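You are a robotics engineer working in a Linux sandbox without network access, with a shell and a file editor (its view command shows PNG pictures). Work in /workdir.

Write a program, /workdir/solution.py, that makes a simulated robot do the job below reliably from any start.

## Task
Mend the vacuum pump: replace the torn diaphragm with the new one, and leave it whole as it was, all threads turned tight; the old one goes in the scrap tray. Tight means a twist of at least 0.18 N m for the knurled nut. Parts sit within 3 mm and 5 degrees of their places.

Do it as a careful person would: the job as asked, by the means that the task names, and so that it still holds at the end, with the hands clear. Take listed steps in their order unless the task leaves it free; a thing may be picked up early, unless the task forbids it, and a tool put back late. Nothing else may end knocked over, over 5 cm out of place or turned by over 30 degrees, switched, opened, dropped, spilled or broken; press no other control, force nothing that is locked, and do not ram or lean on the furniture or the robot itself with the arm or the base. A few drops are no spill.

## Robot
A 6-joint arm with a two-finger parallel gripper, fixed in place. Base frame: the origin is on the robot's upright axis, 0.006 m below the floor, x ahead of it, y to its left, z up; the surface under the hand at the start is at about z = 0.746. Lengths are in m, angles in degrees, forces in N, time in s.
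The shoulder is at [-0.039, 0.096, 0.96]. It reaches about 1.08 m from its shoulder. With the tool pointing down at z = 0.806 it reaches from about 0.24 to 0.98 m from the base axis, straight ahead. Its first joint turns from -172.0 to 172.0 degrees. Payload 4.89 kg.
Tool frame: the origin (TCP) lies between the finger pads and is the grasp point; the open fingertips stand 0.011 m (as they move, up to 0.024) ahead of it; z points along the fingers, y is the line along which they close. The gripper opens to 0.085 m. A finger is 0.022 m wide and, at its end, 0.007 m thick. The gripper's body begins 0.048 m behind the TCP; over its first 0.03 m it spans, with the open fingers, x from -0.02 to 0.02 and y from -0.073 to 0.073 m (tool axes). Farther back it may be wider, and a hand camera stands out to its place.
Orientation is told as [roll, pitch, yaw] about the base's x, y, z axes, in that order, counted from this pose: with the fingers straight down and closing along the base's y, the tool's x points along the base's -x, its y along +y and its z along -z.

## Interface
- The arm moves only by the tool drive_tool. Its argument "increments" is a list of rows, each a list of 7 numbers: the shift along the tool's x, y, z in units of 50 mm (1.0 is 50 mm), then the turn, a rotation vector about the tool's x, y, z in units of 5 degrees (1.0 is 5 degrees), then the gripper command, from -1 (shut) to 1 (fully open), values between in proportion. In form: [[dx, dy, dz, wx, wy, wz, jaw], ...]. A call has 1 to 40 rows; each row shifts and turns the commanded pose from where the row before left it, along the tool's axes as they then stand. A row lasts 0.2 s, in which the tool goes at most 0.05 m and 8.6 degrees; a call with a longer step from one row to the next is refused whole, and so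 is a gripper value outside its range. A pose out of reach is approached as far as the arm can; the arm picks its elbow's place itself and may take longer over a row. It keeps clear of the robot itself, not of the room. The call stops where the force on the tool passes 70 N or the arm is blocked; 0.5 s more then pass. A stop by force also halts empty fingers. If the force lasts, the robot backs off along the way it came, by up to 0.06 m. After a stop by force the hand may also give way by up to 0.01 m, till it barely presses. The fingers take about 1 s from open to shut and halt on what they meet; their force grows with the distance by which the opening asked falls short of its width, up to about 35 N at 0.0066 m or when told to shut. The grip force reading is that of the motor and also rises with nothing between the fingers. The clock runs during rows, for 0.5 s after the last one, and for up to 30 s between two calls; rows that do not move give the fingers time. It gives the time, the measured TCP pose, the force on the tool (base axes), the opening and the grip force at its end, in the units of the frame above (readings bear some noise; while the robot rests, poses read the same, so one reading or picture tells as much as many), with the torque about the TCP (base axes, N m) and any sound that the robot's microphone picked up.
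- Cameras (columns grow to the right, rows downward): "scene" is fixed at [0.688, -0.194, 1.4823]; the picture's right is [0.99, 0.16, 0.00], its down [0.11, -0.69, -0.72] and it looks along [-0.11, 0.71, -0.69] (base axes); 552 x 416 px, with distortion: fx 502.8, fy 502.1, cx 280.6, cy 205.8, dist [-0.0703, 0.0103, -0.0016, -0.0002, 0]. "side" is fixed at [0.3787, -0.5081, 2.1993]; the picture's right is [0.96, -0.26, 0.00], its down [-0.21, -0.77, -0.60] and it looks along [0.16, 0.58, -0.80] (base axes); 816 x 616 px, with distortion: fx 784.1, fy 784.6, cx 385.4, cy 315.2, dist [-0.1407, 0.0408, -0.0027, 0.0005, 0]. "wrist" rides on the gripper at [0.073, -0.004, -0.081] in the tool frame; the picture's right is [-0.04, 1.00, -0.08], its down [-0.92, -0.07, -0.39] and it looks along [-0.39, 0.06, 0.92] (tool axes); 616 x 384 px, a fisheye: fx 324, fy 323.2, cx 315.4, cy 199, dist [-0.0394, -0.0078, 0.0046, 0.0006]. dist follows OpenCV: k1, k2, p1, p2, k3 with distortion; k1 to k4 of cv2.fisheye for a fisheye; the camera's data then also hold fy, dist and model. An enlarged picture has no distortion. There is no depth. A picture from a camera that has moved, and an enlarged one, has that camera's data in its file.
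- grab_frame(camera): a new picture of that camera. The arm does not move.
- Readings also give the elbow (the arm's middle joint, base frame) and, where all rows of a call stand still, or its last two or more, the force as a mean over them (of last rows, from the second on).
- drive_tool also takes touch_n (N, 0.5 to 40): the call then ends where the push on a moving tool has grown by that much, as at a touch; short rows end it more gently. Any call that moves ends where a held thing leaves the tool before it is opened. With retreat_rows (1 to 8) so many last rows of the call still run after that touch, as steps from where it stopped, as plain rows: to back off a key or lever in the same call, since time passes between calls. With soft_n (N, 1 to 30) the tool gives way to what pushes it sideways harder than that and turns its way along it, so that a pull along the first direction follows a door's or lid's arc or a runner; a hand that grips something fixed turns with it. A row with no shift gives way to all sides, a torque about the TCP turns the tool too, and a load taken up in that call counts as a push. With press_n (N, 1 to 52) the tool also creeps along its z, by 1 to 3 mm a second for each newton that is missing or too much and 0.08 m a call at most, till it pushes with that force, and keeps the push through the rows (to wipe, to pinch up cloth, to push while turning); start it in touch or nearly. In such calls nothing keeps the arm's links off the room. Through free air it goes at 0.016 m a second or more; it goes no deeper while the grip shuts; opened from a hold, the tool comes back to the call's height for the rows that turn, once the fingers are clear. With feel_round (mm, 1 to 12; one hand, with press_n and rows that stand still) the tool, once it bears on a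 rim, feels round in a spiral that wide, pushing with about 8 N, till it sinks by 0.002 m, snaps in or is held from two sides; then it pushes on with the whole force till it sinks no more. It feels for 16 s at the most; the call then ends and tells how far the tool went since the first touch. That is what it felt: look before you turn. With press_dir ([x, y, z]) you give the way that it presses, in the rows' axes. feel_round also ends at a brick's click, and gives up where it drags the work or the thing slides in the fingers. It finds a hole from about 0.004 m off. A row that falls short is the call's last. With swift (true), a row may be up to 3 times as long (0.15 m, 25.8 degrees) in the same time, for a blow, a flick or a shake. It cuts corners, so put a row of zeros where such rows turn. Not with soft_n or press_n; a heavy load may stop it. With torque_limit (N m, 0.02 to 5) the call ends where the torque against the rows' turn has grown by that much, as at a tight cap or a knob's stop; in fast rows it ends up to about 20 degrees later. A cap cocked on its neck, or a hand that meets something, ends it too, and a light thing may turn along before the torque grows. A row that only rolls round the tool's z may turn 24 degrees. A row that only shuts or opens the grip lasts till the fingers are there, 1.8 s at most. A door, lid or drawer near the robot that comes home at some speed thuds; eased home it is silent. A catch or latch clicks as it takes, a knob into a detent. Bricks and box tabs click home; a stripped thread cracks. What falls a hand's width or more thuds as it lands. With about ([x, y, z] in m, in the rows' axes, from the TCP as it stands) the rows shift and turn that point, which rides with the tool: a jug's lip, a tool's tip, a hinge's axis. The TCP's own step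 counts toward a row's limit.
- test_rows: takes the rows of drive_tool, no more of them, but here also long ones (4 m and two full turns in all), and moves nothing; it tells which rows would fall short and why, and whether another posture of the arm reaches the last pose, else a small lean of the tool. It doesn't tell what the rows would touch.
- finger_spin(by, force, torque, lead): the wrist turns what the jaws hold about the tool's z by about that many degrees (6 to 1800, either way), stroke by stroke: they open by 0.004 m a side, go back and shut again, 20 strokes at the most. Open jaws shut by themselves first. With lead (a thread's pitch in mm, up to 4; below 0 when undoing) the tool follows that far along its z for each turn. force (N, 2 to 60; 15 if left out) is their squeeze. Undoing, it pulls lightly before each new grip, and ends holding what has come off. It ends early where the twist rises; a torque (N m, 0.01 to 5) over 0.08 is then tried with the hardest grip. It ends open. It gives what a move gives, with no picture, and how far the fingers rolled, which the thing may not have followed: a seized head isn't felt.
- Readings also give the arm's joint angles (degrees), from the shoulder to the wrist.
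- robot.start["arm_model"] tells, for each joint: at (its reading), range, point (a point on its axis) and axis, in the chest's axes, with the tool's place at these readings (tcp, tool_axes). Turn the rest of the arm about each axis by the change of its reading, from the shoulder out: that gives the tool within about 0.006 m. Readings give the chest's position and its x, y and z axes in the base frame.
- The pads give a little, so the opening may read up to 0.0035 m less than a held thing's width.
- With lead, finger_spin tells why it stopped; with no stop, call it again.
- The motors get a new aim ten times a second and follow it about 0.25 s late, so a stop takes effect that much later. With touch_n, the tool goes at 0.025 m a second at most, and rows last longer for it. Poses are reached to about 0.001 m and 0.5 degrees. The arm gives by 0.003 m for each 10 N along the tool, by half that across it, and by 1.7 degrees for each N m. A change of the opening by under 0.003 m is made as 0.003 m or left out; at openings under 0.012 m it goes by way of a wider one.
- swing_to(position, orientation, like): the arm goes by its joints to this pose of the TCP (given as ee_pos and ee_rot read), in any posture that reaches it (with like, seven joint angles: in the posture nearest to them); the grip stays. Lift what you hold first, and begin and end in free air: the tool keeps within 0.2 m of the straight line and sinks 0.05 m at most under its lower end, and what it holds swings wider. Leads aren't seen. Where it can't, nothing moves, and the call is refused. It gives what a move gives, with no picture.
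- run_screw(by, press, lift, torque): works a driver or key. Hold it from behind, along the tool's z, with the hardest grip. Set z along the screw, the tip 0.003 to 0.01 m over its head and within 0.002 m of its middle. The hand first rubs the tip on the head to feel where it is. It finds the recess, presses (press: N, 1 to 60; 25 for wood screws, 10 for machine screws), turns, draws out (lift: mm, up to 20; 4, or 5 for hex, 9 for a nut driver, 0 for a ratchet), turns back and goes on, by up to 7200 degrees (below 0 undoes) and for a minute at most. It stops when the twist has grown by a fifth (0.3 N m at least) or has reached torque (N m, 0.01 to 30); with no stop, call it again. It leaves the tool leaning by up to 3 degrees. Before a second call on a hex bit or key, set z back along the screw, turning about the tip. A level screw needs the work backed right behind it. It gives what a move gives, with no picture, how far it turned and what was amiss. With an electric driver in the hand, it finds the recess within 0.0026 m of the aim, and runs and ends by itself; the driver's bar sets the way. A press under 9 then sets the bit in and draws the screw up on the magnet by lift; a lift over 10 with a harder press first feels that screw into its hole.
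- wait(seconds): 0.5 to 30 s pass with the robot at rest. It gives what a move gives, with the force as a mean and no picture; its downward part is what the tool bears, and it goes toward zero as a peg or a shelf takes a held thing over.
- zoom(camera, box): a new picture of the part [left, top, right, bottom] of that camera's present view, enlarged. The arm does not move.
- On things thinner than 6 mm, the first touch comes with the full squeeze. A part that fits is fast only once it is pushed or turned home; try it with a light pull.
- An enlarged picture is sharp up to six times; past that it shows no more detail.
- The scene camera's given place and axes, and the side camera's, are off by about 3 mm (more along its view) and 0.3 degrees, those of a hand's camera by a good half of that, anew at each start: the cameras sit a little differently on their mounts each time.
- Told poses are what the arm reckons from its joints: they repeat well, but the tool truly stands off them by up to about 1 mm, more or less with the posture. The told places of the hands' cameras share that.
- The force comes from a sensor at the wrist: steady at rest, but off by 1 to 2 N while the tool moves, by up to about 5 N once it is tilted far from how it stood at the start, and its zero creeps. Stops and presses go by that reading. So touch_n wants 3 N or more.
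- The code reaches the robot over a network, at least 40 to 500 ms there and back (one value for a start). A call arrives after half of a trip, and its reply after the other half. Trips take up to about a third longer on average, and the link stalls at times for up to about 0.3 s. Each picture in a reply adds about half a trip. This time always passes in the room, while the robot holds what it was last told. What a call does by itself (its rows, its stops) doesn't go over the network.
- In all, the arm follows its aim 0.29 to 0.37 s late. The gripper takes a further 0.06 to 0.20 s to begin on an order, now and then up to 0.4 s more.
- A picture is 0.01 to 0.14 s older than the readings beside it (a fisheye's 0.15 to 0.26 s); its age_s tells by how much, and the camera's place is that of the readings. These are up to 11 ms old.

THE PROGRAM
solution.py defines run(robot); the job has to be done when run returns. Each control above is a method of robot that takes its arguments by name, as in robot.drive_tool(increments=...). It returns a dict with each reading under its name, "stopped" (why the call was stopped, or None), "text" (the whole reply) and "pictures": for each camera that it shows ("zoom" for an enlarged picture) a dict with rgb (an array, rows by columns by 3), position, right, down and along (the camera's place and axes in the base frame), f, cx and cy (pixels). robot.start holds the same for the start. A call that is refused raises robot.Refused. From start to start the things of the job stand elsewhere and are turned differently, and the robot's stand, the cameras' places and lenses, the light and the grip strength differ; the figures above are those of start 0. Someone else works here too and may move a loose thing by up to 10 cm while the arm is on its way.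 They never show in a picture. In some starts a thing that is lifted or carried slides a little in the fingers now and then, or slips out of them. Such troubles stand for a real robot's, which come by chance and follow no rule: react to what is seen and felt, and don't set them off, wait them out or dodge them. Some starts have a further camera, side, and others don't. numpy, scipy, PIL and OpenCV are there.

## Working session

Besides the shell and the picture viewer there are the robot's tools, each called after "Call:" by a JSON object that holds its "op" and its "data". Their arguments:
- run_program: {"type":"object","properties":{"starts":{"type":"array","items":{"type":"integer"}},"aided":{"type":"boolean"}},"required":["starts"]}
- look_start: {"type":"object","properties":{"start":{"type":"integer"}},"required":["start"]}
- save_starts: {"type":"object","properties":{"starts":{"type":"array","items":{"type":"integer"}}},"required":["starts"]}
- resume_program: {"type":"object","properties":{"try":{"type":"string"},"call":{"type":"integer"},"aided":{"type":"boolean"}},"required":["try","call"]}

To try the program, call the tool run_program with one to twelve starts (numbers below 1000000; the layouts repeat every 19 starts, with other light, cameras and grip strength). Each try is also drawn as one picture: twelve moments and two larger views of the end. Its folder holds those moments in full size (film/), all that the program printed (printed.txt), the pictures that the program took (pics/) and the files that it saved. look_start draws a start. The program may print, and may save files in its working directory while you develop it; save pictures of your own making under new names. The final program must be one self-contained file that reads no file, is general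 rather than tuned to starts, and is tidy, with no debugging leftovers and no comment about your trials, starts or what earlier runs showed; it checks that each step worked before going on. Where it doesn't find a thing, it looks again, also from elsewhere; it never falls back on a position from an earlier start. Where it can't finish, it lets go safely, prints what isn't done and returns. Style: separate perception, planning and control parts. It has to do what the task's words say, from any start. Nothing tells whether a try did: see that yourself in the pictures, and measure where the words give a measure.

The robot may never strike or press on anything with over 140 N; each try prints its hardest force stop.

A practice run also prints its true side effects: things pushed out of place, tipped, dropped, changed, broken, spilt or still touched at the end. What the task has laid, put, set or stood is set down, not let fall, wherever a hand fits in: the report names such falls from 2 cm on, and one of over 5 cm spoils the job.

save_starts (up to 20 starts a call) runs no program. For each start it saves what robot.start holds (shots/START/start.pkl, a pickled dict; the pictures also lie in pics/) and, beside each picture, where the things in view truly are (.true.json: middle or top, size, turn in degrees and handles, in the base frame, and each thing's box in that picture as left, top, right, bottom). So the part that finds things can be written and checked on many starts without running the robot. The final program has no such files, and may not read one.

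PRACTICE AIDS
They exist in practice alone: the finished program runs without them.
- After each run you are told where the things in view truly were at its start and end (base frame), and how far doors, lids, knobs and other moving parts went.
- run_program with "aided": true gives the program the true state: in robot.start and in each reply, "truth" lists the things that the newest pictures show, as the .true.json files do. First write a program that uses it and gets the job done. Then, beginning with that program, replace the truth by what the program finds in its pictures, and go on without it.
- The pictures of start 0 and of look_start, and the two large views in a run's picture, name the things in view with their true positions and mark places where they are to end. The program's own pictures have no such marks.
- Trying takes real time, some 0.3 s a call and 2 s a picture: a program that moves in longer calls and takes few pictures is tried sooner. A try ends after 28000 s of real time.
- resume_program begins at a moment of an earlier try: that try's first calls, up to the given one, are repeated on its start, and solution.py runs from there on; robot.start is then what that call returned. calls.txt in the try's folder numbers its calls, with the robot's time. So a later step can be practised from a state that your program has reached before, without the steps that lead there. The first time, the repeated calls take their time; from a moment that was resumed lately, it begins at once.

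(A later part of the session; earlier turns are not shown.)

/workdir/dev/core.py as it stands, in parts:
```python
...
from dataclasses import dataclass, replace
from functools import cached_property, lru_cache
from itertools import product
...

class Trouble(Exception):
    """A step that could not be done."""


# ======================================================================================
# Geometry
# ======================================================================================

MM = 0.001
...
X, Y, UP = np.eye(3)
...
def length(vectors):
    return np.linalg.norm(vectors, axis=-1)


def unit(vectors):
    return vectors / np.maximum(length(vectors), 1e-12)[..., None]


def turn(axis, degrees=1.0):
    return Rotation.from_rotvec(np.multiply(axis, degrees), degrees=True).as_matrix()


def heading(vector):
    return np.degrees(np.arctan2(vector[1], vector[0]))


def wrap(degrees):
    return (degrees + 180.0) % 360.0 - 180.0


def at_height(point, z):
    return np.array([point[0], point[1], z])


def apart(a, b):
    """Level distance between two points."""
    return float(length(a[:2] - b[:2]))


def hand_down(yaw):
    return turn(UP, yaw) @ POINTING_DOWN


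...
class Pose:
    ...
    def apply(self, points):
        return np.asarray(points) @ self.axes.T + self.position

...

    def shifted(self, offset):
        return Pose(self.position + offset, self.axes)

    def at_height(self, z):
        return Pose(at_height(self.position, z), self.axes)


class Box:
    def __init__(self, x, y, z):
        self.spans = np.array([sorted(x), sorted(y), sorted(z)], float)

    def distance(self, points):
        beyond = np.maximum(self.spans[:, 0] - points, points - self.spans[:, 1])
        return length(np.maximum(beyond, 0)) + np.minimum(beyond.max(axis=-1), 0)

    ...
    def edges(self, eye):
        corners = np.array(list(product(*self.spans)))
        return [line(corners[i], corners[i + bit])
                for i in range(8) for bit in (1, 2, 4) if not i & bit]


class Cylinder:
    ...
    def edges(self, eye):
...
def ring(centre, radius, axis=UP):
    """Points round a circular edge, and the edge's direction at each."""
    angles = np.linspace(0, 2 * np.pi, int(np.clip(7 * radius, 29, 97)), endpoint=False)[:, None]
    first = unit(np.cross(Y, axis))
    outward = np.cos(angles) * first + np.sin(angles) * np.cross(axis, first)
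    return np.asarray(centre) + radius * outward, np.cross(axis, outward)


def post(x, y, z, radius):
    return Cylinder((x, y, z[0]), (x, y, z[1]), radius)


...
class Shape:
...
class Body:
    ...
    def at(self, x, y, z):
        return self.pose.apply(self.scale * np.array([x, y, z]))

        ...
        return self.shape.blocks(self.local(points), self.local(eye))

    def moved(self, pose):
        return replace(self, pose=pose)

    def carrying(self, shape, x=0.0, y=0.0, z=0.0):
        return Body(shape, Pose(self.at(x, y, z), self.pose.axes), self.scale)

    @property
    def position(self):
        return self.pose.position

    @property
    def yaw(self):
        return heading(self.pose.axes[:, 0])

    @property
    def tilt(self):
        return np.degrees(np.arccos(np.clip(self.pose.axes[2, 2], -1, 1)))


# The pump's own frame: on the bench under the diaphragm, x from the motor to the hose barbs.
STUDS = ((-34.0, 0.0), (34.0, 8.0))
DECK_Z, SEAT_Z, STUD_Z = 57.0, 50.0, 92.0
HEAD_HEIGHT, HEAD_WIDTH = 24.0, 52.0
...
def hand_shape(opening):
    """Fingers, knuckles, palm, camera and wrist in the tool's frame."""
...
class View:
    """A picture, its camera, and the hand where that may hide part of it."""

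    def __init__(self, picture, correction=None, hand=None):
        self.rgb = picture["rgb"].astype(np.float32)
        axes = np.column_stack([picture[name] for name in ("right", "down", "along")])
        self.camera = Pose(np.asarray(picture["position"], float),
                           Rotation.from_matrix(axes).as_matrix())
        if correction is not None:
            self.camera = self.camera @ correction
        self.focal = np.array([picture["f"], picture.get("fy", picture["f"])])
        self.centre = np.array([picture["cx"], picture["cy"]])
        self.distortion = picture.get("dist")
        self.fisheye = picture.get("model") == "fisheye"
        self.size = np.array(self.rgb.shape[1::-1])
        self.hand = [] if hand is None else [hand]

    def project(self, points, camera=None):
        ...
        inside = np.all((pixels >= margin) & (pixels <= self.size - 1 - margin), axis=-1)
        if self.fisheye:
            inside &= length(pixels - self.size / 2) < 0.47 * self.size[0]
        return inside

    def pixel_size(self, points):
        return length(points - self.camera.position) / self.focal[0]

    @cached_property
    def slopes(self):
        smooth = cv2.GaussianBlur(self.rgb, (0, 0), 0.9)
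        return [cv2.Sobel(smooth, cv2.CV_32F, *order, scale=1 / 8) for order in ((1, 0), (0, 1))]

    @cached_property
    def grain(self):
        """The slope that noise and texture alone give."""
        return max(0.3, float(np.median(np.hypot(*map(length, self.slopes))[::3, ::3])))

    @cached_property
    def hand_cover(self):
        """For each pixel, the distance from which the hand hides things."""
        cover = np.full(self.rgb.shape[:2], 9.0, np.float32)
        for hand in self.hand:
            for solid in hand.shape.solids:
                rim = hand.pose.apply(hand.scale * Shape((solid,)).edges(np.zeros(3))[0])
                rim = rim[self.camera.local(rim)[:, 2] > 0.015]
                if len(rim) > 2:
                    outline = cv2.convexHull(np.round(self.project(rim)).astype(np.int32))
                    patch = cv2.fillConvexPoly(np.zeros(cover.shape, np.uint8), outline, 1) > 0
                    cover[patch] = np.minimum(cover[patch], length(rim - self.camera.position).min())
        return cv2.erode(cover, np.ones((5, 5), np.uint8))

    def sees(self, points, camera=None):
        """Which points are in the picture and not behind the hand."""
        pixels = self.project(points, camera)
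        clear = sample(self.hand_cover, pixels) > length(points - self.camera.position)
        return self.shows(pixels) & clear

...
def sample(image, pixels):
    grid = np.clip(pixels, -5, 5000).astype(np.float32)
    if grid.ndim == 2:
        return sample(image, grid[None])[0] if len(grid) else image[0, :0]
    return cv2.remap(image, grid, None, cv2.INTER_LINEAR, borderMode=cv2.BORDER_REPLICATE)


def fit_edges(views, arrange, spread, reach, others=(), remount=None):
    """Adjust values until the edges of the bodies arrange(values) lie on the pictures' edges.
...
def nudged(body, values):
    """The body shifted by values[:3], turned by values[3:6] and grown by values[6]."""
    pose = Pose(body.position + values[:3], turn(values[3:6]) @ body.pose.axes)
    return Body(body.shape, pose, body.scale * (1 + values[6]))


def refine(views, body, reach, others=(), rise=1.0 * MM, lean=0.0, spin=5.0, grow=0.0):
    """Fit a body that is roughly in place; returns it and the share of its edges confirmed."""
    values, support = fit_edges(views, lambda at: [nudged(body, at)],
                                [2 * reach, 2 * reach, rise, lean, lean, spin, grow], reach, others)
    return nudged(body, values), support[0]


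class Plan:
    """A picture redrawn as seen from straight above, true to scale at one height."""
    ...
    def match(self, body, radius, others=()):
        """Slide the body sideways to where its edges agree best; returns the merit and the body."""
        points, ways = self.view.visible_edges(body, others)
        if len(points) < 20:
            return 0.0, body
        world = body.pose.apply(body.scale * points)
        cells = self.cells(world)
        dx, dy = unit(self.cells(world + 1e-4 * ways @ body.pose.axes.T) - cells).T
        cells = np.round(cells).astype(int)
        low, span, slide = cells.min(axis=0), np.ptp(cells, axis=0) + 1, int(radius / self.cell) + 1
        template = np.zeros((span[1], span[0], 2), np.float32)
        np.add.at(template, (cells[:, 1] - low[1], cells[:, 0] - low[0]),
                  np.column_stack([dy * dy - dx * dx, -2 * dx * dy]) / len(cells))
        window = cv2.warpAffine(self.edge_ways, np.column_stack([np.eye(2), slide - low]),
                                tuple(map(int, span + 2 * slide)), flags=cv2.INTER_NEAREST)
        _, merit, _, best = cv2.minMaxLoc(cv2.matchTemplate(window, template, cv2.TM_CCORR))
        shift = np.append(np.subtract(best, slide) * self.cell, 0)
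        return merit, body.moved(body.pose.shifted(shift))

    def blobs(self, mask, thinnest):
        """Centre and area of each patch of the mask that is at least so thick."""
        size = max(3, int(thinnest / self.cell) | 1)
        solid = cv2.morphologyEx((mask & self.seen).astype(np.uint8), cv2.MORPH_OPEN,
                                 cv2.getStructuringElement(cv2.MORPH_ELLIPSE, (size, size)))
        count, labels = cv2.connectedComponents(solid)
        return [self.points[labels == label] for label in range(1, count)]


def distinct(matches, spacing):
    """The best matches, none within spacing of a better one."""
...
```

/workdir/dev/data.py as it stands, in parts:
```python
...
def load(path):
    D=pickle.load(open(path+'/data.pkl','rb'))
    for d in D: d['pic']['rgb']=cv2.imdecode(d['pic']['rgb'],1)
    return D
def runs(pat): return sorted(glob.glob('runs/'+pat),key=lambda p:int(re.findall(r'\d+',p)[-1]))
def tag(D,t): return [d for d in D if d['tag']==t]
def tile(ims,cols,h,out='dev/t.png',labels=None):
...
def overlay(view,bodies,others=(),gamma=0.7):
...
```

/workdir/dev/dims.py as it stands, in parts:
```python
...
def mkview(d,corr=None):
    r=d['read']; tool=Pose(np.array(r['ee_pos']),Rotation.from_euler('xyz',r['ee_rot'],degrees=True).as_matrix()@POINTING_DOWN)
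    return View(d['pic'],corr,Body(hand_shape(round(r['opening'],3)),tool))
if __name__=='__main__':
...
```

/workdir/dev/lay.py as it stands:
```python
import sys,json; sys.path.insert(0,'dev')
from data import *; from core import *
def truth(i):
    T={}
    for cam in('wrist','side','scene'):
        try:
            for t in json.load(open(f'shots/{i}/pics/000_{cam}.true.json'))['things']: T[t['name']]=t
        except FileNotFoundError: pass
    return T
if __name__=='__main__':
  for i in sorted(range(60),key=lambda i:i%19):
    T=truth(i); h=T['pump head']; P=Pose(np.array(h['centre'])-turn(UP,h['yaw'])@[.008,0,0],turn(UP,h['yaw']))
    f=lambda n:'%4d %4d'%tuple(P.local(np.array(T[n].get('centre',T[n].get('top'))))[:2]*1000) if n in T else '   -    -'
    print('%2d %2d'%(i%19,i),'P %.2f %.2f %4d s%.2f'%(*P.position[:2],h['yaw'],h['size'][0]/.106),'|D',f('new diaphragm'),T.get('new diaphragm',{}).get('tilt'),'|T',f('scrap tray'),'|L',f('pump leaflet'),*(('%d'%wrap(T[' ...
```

View /workdir/dev/t.png

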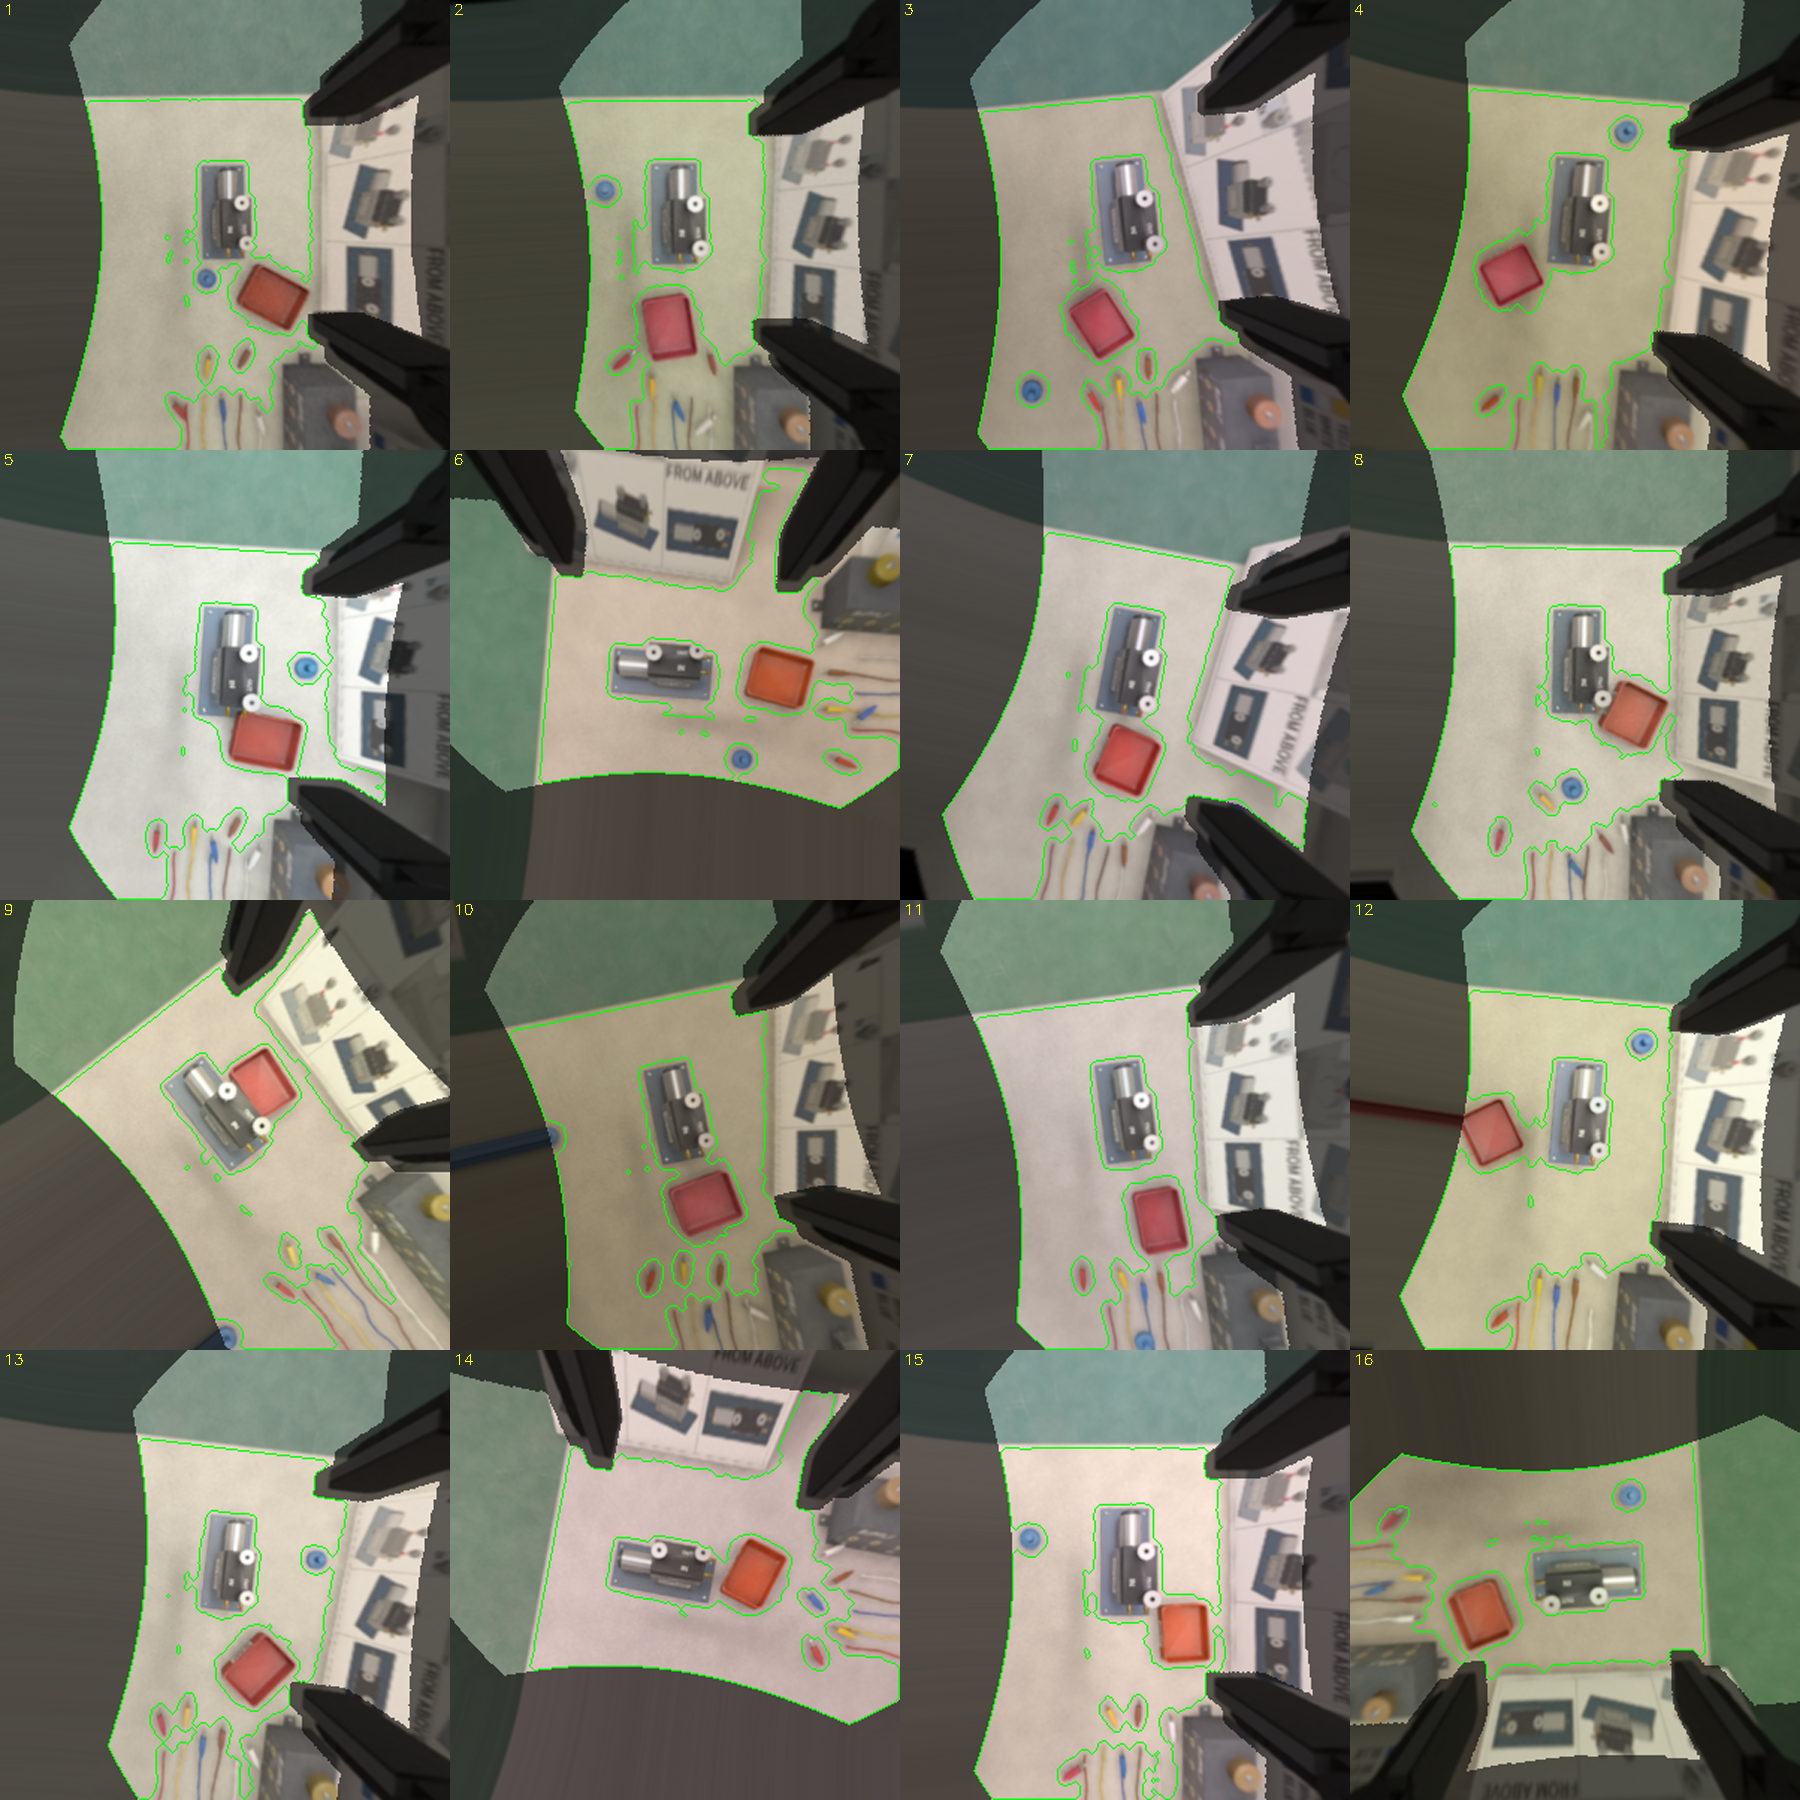

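```bash
cd /workdir && python - <<'EOF'
import re
g=open('src/1_geometry.py').read()
g=g.replace('''class Trouble(Exception):
    """A step that could not be done."""
''','''class Trouble(Exception):
    """A step that could not be done."""


class Mishap(Trouble):
    """Something went wrong that a new look and another attempt may put right."""
''')
g=g.replace('''    def distance(self, points):
        return np.min([solid.distance(points) for solid in self.solids], axis=0)
''','''    @cached_property
    def outline(self):
        return self.edges(np.zeros(3))[0]

    def distance(self, points):
        return np.min([solid.distance(points) for solid in self.solids], axis=0)
''')
g=g.replace('''    def carrying(self, shape''','''    def shifted(self, offset):
        return self.moved(self.pose.shifted(offset))

    def lying(self, axes, spot):
        """The body turned to these axes and resting on a level top, its middle over spot."""
        turned = self.moved(Pose(np.zeros(3), axes))
        return turned.shifted(spot - at_height(turned.middle, turned.outline[:, 2].min()))

    def carrying(self, shape''')
g=g.replace('''    @property
    def yaw(self):
        return heading(self.pose.axes[:, 0])
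''','''    @property
    def outline(self):
        return self.pose.apply(self.scale * self.shape.outline)

    @property
    def middle(self):
        return self.at(0, 0, self.shape.outline[:, 2].max() / 2)

    @property
    def radius(self):
        return float(length(self.outline - self.middle).max())

    @property
    def yaw(self):
        return heading(self.pose.axes[:, 0])
''')
g=g.replace('''def hand_down(yaw):''','''def grid(centre, radius, spacing):
    """Level points that cover a square round centre, the nearest first."""
    count = int(round(radius / spacing))
    steps = spacing * np.arange(-count, count + 1)
    return sorted((centre + x * X + y * Y for x, y in product(steps, steps)),
                  key=lambda point: apart(point, centre))


def hand_down(yaw):''')
open('src/1_geometry.py','w').write(g)
v=open('src/3_vision.py').read()
v=v.replace('''    """A picture, its camera, and the hand where that may hide part of it."""

    def __init__(self, picture, correction=None, hand=None):''','''    """A picture, its camera, and the hand and its load where they may hide part of it."""

    def __init__(self, picture, correction=None, hand=()):''').replace("self.hand = [] if hand is None else [hand]","self.hand = hand")
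v=v.replace("rim = hand.pose.apply(hand.scale * Shape((solid,)).edges(np.zeros(3))[0])","rim = replace(hand, shape=Shape((solid,))).outline")
v=v.replace("return merit, body.moved(body.pose.shifted(shift))","return merit, body.shifted(shift)")
v=v.replace('''"""Centre and area of each patch of the mask that is at least so thick."""''','''"""The points of each patch of the mask that is at least so thick."""''')
v=v.replace('''        solid = cv2.morphologyEx((mask & self.seen).astype(np.uint8), cv2.MORPH_OPEN,''','''        filled = ndimage.binary_fill_holes(mask & self.seen)
        solid = cv2.morphologyEx(filled.astype(np.uint8), cv2.MORPH_OPEN,''')
v=v.replace("grid = np.clip(pixels, -5, 5000)","where = np.clip(pixels, -5, 5000)").replace("if grid.ndim == 2:","if where.ndim == 2:").replace("sample(image, grid[None])[0] if len(grid)","sample(image, where[None])[0] if len(where)").replace("cv2.remap(image, grid,","cv2.remap(image, where,")
open('src/3_vision.py','w').write(v)
d=open('dev/dims.py').read().replace("View(d['pic'],corr,Body(hand_shape(round(r['opening'],3)),tool))","View(d['pic'],corr,[Body(hand_shape(round(r['opening'],3)),tool)])")
open('dev/dims.py','w').write(d)
EOF
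cat > src/2_shapes.py <<'EOF'
# The pump's own frame: on the bench under the diaphragm, x from the motor to the hose barbs.
STUDS = ((-34.0, 0.0), (34.0, 8.0))
SEAT_Z, DECK_Z, TOP_Z, STUD_Z = 50.0, 57.0, 81.0, 92.0
TRAY_FLOOR, TRAY_RIM = 4.0, 23.0

CASTINGS = (Box((-125, 75), (-45, 45), (0, 3)), Box((-45, 45), (-26, 26), (11, DECK_Z)),
            Cylinder((-101, 0, 33), (-45, 0, 33), 18))
PUMP = Shape(
    (*CASTINGS, *(post(x, y, (DECK_Z, STUD_Z), 2.3) for x, y in STUDS)),
    (ring((0, 0, DECK_Z), 21.5),))
WHOLE_PUMP = Shape(
    (*CASTINGS, Box((-45, 45), (-26, 26), (DECK_Z, TOP_Z)),
     *(post(x, y, (TOP_Z + 11, TOP_Z + 22), 12.25) for x, y in STUDS)))
HEAD = Shape(
    (Box((-45, 45), (-26, 26), (0, 24)),
     *(Cylinder((44, y, 12), (61, y, 12), 3.0) for y in (-13, 13))),
    tuple(ring((x, y, z), 3.6) for x, y in STUDS for z in (0, 24)))
NUT = Shape(
    (post(0, 0, (0, 12), 7.5), post(0, 0, (11, 22), 12.25)),
    tuple(ring((0, 0, z), 3.8) for z in (0, 22)))
DIAPHRAGM = Shape(
    (post(0, 0, (0, 6.8), 20), post(0, 0, (5, 19.3), 7)),
    (ring((0, 0, 6.8), 17),))


def tip_reach(opening):
    """How far the fingertips stand ahead of the TCP."""
    return 0.024 - 0.013 * (max(opening - 0.010, 0) / 0.075) ** 2


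def hand_body(pose, opening):
    """Palm, wrist, camera, fingers and knuckles."""
    gap, tip = opening / MM / 2, tip_reach(opening) / MM
    solids = [Box((-20, 20), (-45 - 0.7 * gap, 45 + 0.7 * gap), (-80, -48)),
              post(0, 0, (-170, -78), 45), post(0, 0, (-300, -170), 62),
              Box((35, 105), (-25, 25), (-125, -85))]
    for side in (-1, 1):
        solids += [Box((-11.5, 11.5), (side * gap, side * (gap + 8)), (tip - 39, tip)),
                   Box((-9, 9), (side * gap, side * (gap + 15)), (tip - 39, tip - 6)),
                   Box((-20, 20), (side * gap, side * (gap + 36)), (-50, tip - 36))]
    return Body(Shape(tuple(solids)), pose)


EOF
sed -i 's/\[Body(hand_shape(round(r\[.opening.\],3)),tool)\]/[hand_body(tool,r["opening"])]/' dev/dims.py
sed -i 's/from functools import cached_property, lru_cache/from functools import cached_property/' src/1_geometry.py
cat > src/4_finders.py <<'EOF'
def strongest(matches):
    return max(matches, key=lambda match: match[0])


def is_blue(rgb):
    return rgb[..., 2] + 5 > 1.5 * (rgb[..., 0] + 5)


def is_red(rgb):
    return rgb[..., 0] + 5 > 1.65 * (rgb[..., 1] + 5)


def match_pump(plan, guess, radius):
    """The best match of the whole pump near a guess, either way round and in any size."""
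    return strongest(
        plan.match(Body(WHOLE_PUMP, Pose(guess.position, turn(UP, guess.yaw + back + yaw)),
                        size * MM), radius)
        for back, yaw, size in product((0, 180), (-6, -3, 0, 3, 6), (0.9, 0.95, 1, 1.05, 1.1)))


def pump_candidates(view, bench_z):
    """Places round the middle of a picture that look like the pump, the likeliest first."""
    eye, along = view.camera.position, view.camera.axes[:, 2]
    middle = eye + along * (bench_z - eye[2]) / along[2]
    plan = Plan(view, middle, 0.7, 3 * MM)
    rough = [plan.match(Body(WHOLE_PUMP, Pose(spot, turn(UP, yaw))), 0.07)
             for spot in grid(middle, 0.36, 0.12) for yaw in range(0, 360, 10)]
    fine = [match_pump(plan, body, 0.04) for _, body in distinct(rough, 0.08)[:10]]
    return [body for _, body in distinct(fine, 0.12)]


def confirm_pump(view, guess):
    """The pump as an enlarged picture shows it near the guess, or None."""
    _, body = match_pump(Plan(view, guess.middle, 0.25, 1.5 * MM), guess, 0.05)
    body, support = refine([view], body, 4 * MM, grow=0.03)
    return body if support > 0.55 else None


def triangulate(views, bodies):
    """The last of the bodies, moved to where the lines of sight to them all meet."""
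    eyes = [view.camera.position for view in views]
    sights = [unit(body.middle - eye) for body, eye in zip(bodies, eyes)]
    across = [np.eye(3) - np.outer(sight, sight) for sight in sights]
    meeting = np.linalg.solve(sum(across), sum(plane @ eye for plane, eye in zip(across, eyes)))
    return bodies[-1].shifted(meeting - bodies[-1].middle)


def gauge_pump(views, guess):
    """Fit the assembled pump and the hand camera's mounting to pictures from several sides."""
    def arrange(values):
        pump = nudged(replace(guess, shape=PUMP), values)
        nuts = [pump.carrying(NUT, x, y, TOP_Z + slack)
                for (x, y), slack in zip(STUDS, values[7:9])]
        return [pump, pump.carrying(HEAD, z=DECK_Z), *nuts]

    def remount(values):
        return Pose(values[9:12], turn(values[12:15]))

    spread = [5 * MM, 5 * MM, 8 * MM, 0.2, 0.2, 3, 0.03, 2, 2, 2 * MM, 2 * MM, 3 * MM, *[0.25] * 3]
    values, support = fit_edges(views, arrange, spread, 5 * MM, remount=remount)
    if support.mean() < 0.5:
        raise Mishap("the pump's shape does not fit the pictures")
    return arrange(values)[0], remount(values)


def trays_in(view, centre, radius):
    """Red rectangles of a tray's size."""
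    plan = Plan(view, centre + TRAY_RIM * MM * UP, radius, 2 * MM)
    trays = []
    for patch in plan.blobs(is_red(plan.rgb), 0.025):
        (x, y), (wide, deep), yaw = cv2.minAreaRect((patch[:, :2] / MM).astype(np.float32))
        if 65 < min(wide, deep) and max(wide, deep) < 165:
            shape = Shape((Box((-wide / 2, wide / 2), (-deep / 2, deep / 2), (0, TRAY_FLOOR)), *(
                wall for side in (-0.5, 0.5) for wall in (
                    Box((side * wide, side * (wide - 8)), (-deep / 2, deep / 2), (0, TRAY_RIM)),
                    Box((-wide / 2, wide / 2), (side * deep, side * (deep - 8)), (0, TRAY_RIM))))))
            trays.append(Body(shape, Pose(np.array([x * MM, y * MM, centre[2]]), turn(UP, yaw))))
    return trays


def blue_discs_in(view, pump, radius):
    """Blue patches of a diaphragm's size."""
    plan = Plan(view, pump.at(0, 0, 7), radius, 2 * MM)
    disc = pump.carrying(DIAPHRAGM)
    return [disc.lying(np.eye(3), at_height(patch.mean(axis=0), pump.position[2]))
            for patch in plan.blobs(is_blue(plan.rgb), 0.018)
            if 0.026 < np.ptp(patch, axis=0).max() < 0.075
            and pump.distance(patch.mean(axis=0)) > 0.012]


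def agreed(sightings, tolerance):
    """Bodies that two or more pictures put in one place; printed ones shift with the viewpoint."""
    votes = [(sum(any(apart(body.position, other.position) < tolerance for other in seen)
                  for seen in sightings), body) for bodies in sightings[::-1] for body in bodies]
    return [body for count, body in distinct(votes, 2 * tolerance) if count > 1]


def bare_bench(view, centre):
    """Points of the bench that the picture shows empty, and how far the bare top reaches round each."""
    plan = Plan(view, centre, 0.4, 3 * MM)
    shade = np.log(cv2.GaussianBlur(plan.rgb, (0, 0), 0.8) + 12)
    slope = np.hypot(*(length(cv2.Sobel(shade, cv2.CV_32F, *order, scale=1 / 8))
                       for order in ((1, 0), (0, 1))))
    labels, _ = ndimage.label(ndimage.binary_opening(plan.seen & (slope < 0.045), iterations=3))
    near = (labels > 0) & (length(plan.points - centre) < 0.22)
    if not near.any():
        raise Mishap("no bare bench is in view")
    bare = ndimage.binary_fill_holes(labels == np.bincount(labels[near]).argmax())
    bare &= (labels == np.bincount(labels[near]).argmax()) | ((labels == 0) & (slope < 0.085))
    bare &= plan.seen
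    return plan.points[bare], plan.cell * ndimage.distance_transform_edt(bare)[bare]


def attitudes(shape):
    """The ways in which a part can come to lie, as axes."""
    if shape is HEAD:
        leans = [(Y, 0, 8), (Y, 180, 10), (Y, -90, 15), (X, 90, 10), (X, -90, 10)]
    elif shape is NUT:
        leans = [(Y, 0, 360), (Y, 180, 360), (Y, 90, 20)]
    else:
        leans = [(Y, 0, 360), (Y, 180, 360), (Y, 138, 20), (Y, 25, 40), (Y, 90, 20)]
    return [turn(UP, yaw) @ turn(axis, lean)
            for axis, lean, step in leans for yaw in range(0, 360, step)]


def has_colour(view, body, colour):
    inner = body.middle + 0.7 * (body.outline - body.middle)
    inner = inner[view.sees(inner)]
    if len(inner) < 10:
        return False
    rgb = np.median(sample(view.rgb, view.project(inner)), axis=0)
    return {"blue": rgb[2] > 1.25 * rgb[0],
            "brown": rgb[0] > 1.2 * rgb[1],
            "black": rgb.mean() < 0.7 * np.percentile(view.rgb.mean(axis=2), 85),
            "steel": rgb[2] < 1.25 * rgb[0] and not is_red(rgb)}[colour]


def confirm(views, guess, colour, others):
    """Fit a part to all the pictures at once; returns how well they bear it out, and the body."""
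    body, support = refine(views, guess, 3 * MM, others, rise=5 * MM, lean=5.0)
    sunk = any(other.distance(body.middle) < 0 for other in others if other.shape is not PUMP)
    coloured = any(has_colour(view, body, colour) for view in views)
    return (support if coloured and not sunk else 0.0), body


def recognise(views, part, floors, others, likely=()):
    """The part's likely poses on the given floors, each a centre and a radius; the best first."""
    size, ways = part.body.radius, attitudes(part.body.shape)
    guesses = list(likely)
    for view, (centre, radius) in product(views, floors):
        plan = Plan(view, centre + 0.012 * UP, radius + 3 * size, max(size / 40, 0.8 * MM))
        spacing = 0.04 + size
        rough = [plan.match(part.body.lying(axes, spot), 0.6 * spacing)
                 for spot in grid(centre, radius - spacing / 2, spacing) for axes in ways]
        for _, place in distinct(rough, size)[:4]:
            spot = at_height(place.middle, centre[2])
            fine = [plan.match(part.body.lying(axes, spot), size, others) for axes in ways]
            guesses += [body for _, body in sorted(fine, key=lambda match: -match[0])[:3]]
    return distinct([confirm(views, guess, part.colour, others) for guess in guesses], size)


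EOF
cat src/[1-4]_*.py > dev/core.py
cat > dev/f3.py <<'EOF'
import sys,time,json; sys.path.insert(0,'dev')
from data import *; from core import *; from dims import mkview; from lay import truth
def tp(i):
    T=truth(i); h=T['pump head']; s=h['size'][0]/106; R=turn(UP,h['yaw'])
    return T,Body(PUMP,Pose(np.array(h['centre'])-R@np.array([8,0,69])*s,R),s)
if __name__=='__main__':
  for i in range(int(sys.argv[1]),int(sys.argv[2])):
    T,P=tp(i); s=pickle.load(open(f'shots/{i}/start.pkl','rb')); V=View(s['pictures']['scene'])
    t=time.time(); C=pump_candidates(V,0.746); t=time.time()-t
    rank=[k for k,b in enumerate(C) if apart(b.position,P.position)<0.03 and abs(wrap(b.yaw-P.yaw))<7]
    e=lambda L,c:[round(apart(b.position,np.array(c))*1000) for b in L]
    out=[i,'%.0fs'%t,rank,'T',e(trays_in(V,P.position,.65),T['scrap tray']['top']),'D',e(blue_discs_in(V,P,.65),T['new diaphragm']['centre'])]
    if 1<=i<=16:
        D=load(runs('00[89]_start%d'%i)[0]); W=mkview(tag(D,'survey')[0]); Zm=mkview(tag(D,'survey_zoom')[0])
        out+=['| wrist T',e(trays_in(W,P.position,.65),T['scrap tray']['top']),e(trays_in(mkview(tag(D,'tray')[0]),P.position,.65),T['scrap tray']['top']),'D',e(blue_discs_in(W,P,.65),T['new diaphragm']['centre'])]
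        b=confirm_pump(Zm,C[0])
        if b:
            b=triangulate([V,Zm],[C[0],b]); b,su=refine([Zm],b,4*MM,grow=.03); out+=[np.round((b.position-P.position)*1000),round(b.scale/P.scale,3),round(su,2)]
    print(*out)
EOF
(OMP_NUM_THREADS=1 python dev/f3.py 0 28 > /tmp/a.txt 2>&1 &  OMP_NUM_THREADS=1 python dev/f3.py 28 60 > /tmp/b.txt 2>&1; wait); cat /tmp/a.txt /tmp/b.txt
```

```text
0 12s [0] T [7] D [6, 724, 803]
Traceback (most recent call last):
  File "/workdir/dev/f3.py", line 12, in <module>
    out=[i,'%.0fs'%t,rank,'T',e(trays_in(V,P.position,.65),T['scrap tray']['top']),'D',e(blue_discs_in(V,P,.65),T['new diaphragm']['centre'])]
                                                           ~~~~~~~~~~~~~~~^^^^^^^
KeyError: 'top'
28 12s [0] T [13] D [4, 951]
Traceback (most recent call last):
  File "/workdir/dev/f3.py", line 12, in <module>
    out=[i,'%.0fs'%t,rank,'T',e(trays_in(V,P.position,.65),T['scrap tray']['top']),'D',e(blue_discs_in(V,P,.65),T['new diaphragm']['centre'])]
                                                           ~~~~~~~~~~~~~~~^^^^^^^
KeyError: 'top'
```

```bash
cd /workdir && sed -i "s/    return T$/    for t in T.values(): t.setdefault('top',t.get('centre'))\n    return T/" dev/lay.py && (OMP_NUM_THREADS=1 python dev/f3.py 0 28 > /tmp/a.txt 2>&1 &  OMP_NUM_THREADS=1 python dev/f3.py 28 60 > /tmp/b.txt 2>&1; wait); cat /tmp/a.txt /tmp/b.txt
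```

```text
0 12s [0] T [7] D [6, 724, 803]
1 12s [0] T [7] D [6, 710, 614] | wrist T [9] [4] D [5] [-5.  2.  8.] 0.98 0.75
2 12s [0] T [4] D [1, 665, 784, 606, 645, 655] | wrist T [4] [2] D [3] [-3. -2.  6.] 0.988 0.75
3 12s [0] T [15] D [795, 8, 791, 845, 950] | wrist T [5] [3] D [5] [  4.   2. -16.] 1.037 0.77
4 12s [0] T [2] D [538, 3] | wrist T [2] [1] D [3] [-2.  1.  4.] 0.99 0.79
5 12s [0] T [8] D [743, 509, 365, 614, 8, 359] | wrist T [3] [2] D [2, 157] [-3. -0. 11.] 0.978 0.8
6 12s [0] T [15] D [322, 7, 616, 696] | wrist T [4] [1] D [3] [-2.  1. -2.] 1.016 0.8
7 12s [0] T [6] D [3, 980] | wrist T [2] [1] D [] [ 2. -0. -1.] 0.998 0.69
8 12s [0] T [2] D [553, 524, 2, 600, 1036] | wrist T [3] [2] D [2] [1. 1. 3.] 0.99 0.78
9 11s [0] T [7] D [6, 926] | wrist T [3] [2] D [5] [-2.  1.  3.] 0.996 0.74
10 11s [0] T [16] D [8] | wrist T [0] [2] D [] [ 6.  0. -8.] 1.024 0.7
11 11s [0] T [12] D [8, 512, 713] | wrist T [4] [2] D [4] [-1.  2.  1.] 0.997 0.8
12 11s [0] T [3] D [483, 4] | wrist T [3] [2] D [4] [-1. -1.  3.] 0.999 0.8
13 12s [0] T [6] D [333, 4, 683] | wrist T [3] [1] D [1] [-1.  1.  8.] 0.989 0.82
14 12s [0] T [12] D [3, 983, 1170] | wrist T [2] [1] D [] [0. 0. 1.] 0.997 0.74
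15 11s [0] T [7] D [995, 751, 479, 117, 709, 4, 727] | wrist T [4] [2] D [2] [ 0.  0. -2.] 1.004 0.84
16 11s [0] T [7] D [650, 5] | wrist T [1] [2] D [4] [-1.  2.  6.] 0.991 0.75
17 11s [0] T [7] D [8, 482, 301]
18 12s [0] T [14] D [400, 7]
19 12s [0] T [] D [16]
20 11s [0] T [8] D [6]
21 12s [0] T [13] D [761, 8, 682, 805, 689]
22 12s [0] T [8] D [7]
23 12s [0] T [5] D [707, 535, 3]
24 13s [0] T [1] D [1]
25 14s [0] T [21] D [13, 718, 822]
26 14s [0] T [12] D [399, 11, 290, 569]
27 12s [0] T [11] D [13]
28 13s [0] T [13] D [4, 951]
29 12s [0] T [6] D [705, 4]
30 12s [0] T [5] D [2, 730]
31 12s [0] T [12] D [7]
32 13s [0] T [3] D [504, 166, 437, 3]
33 12s [] T [20] D [11, 1154]
34 12s [0] T [6] D [816, 682, 1]
35 12s [0] T [7] D [669, 3]
36 12s [0] T [12] D [8, 486, 408]
37 11s [0] T [4] D [6, 796, 573]
38 11s [0] T [13] D [9, 643, 533]
39 11s [0] T [9] D [582, 10, 481]
40 11s [0] T [23] D [13]
41 11s [0] T [13] D [10, 816]
42 12s [0] T [6] D [387, 12]
43 12s [0] T [3] D [694, 359, 4]
44 11s [0] T [6] D [4, 733]
45 12s [0] T [5] D [4, 248]
46 12s [0] T [10] D [5, 713]
47 12s [0] T [4] D [4]
48 11s [0] T [8] D [3]
49 11s [0] T [13] D [13]
50 11s [0] T [5] D [482, 370, 9]
51 12s [0] T [7] D [6, 418]
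52 12s [0] T [10] D [7, 1170]
53 14s [0] T [12] D [5, 834]
54 13s [0] T [11] D [774, 733, 439, 2]
55 12s [0] T [2] D [4]
56 13s [0] T [16] D [13]
57 12s [0] T [4] D [4, 601, 732]
58 12s [0] T [5] D [4, 685, 595]
59 12s [0] T [10] D [730, 8, 596, 674]
```

```bash
cd /workdir && cat > dev/f4.py <<'EOF'
from f3 import *
T,P=tp(33); s=pickle.load(open(f'shots/33/start.pkl','rb')); V=View(s['pictures']['scene'])
C=pump_candidates(V,0.746); print([(round(apart(b.position,P.position)*1000),round(wrap(b.yaw-P.yaw))) for b in C])
for i in range(60):
    T,Q=tp(i); W=View(pickle.load(open(f'shots/{i}/start.pkl','rb'))['pictures']['scene']); e,a=W.camera.position,W.camera.axes[:,2]; print(round(np.abs(e+a*(0.746-e[2])/a[2]-Q.position).max(),2),end=' ')
tile([overlay(V,C[:2])],1,700)
print()
rng=np.random.default_rng(0)
for path in runs('00[89]_*'):
    D=load(path); i=int(re.findall(r'\d+',path)[-1]); T,P=tp(i)
    V=[mkview(tag(D,t)[0]) for t in ('survey_zoom','pump0','pump1','pump2')]
    ref,_=gauge_pump(V,P); o=[]
    for dz in (-.016,-.008,.008,.016):
        g=Body(WHOLE_PUMP,P.pose.shifted(unit(V[0].camera.position-P.position)*dz),P.scale*(1-dz/.43))
        try: p,_=gauge_pump(V,g); o.append(round(length(p.position-ref.position)*1000,1))
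        except Mishap: o.append(None)
    print(i,o)
EOF
python dev/f4.py
```

```text
[(30, 1), (478, -176), (565, -82), (572, 8), (509, 91), (182, -143), (652, 21), (467, -73), (343, 94)]
0.13 0.15 0.12 0.05 0.13 0.18 0.2 0.15 0.09 0.15 0.2 0.22 0.18 0.18 0.16 0.12 0.17 0.16 0.37 0.36 0.18 0.28 0.19 0.11 0.14 0.21 0.33 0.18 0.21 0.22 0.02 0.28 0.28 0.19 0.12 0.17 0.18 0.11 0.19 0.16 0.26 0.11 0.16 0.14 0.04 0.26 0.2 0.28 0.11 0.21 0.19 0.24 0.16 0.34 0.17 0.13 0.16 0.15 0.15 0.15 
1 [np.float64(1.7), np.float64(0.8), np.float64(0.8), None]
2 [np.float64(1.6), np.float64(0.8), np.float64(0.8), None]
3 [np.float64(1.5), np.float64(0.9), np.float64(0.9), np.float64(2.2)]
4 [np.float64(1.6), np.float64(0.8), np.float64(0.8), None]
5 [np.float64(1.7), np.float64(0.8), np.float64(0.8), np.float64(1.7)]
6 [np.float64(1.6), np.float64(0.8), np.float64(0.8), None]
7 [np.float64(3.0), np.float64(0.8), np.float64(0.8), np.float64(1.6)]
8 [None, np.float64(0.8), np.float64(0.8), np.float64(1.6)]
9 [np.float64(1.7), np.float64(0.8), np.float64(0.8), np.float64(4.6)]
10 [None, np.float64(0.9), np.float64(0.9), np.float64(1.7)]
11 [np.float64(1.6), np.float64(0.8), np.float64(0.8), np.float64(1.7)]
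12 [np.float64(1.6), np.float64(0.8), np.float64(0.8), np.float64(4.1)]
13 [np.float64(1.6), np.float64(0.8), np.float64(0.8), np.float64(1.6)]
14 [np.float64(1.7), np.float64(0.8), np.float64(0.9), np.float64(1.7)]
15 [np.float64(1.7), np.float64(0.8), np.float64(0.8), np.float64(4.2)]
16 [np.float64(1.8), np.float64(0.8), np.float64(0.8), np.float64(1.2)]
```

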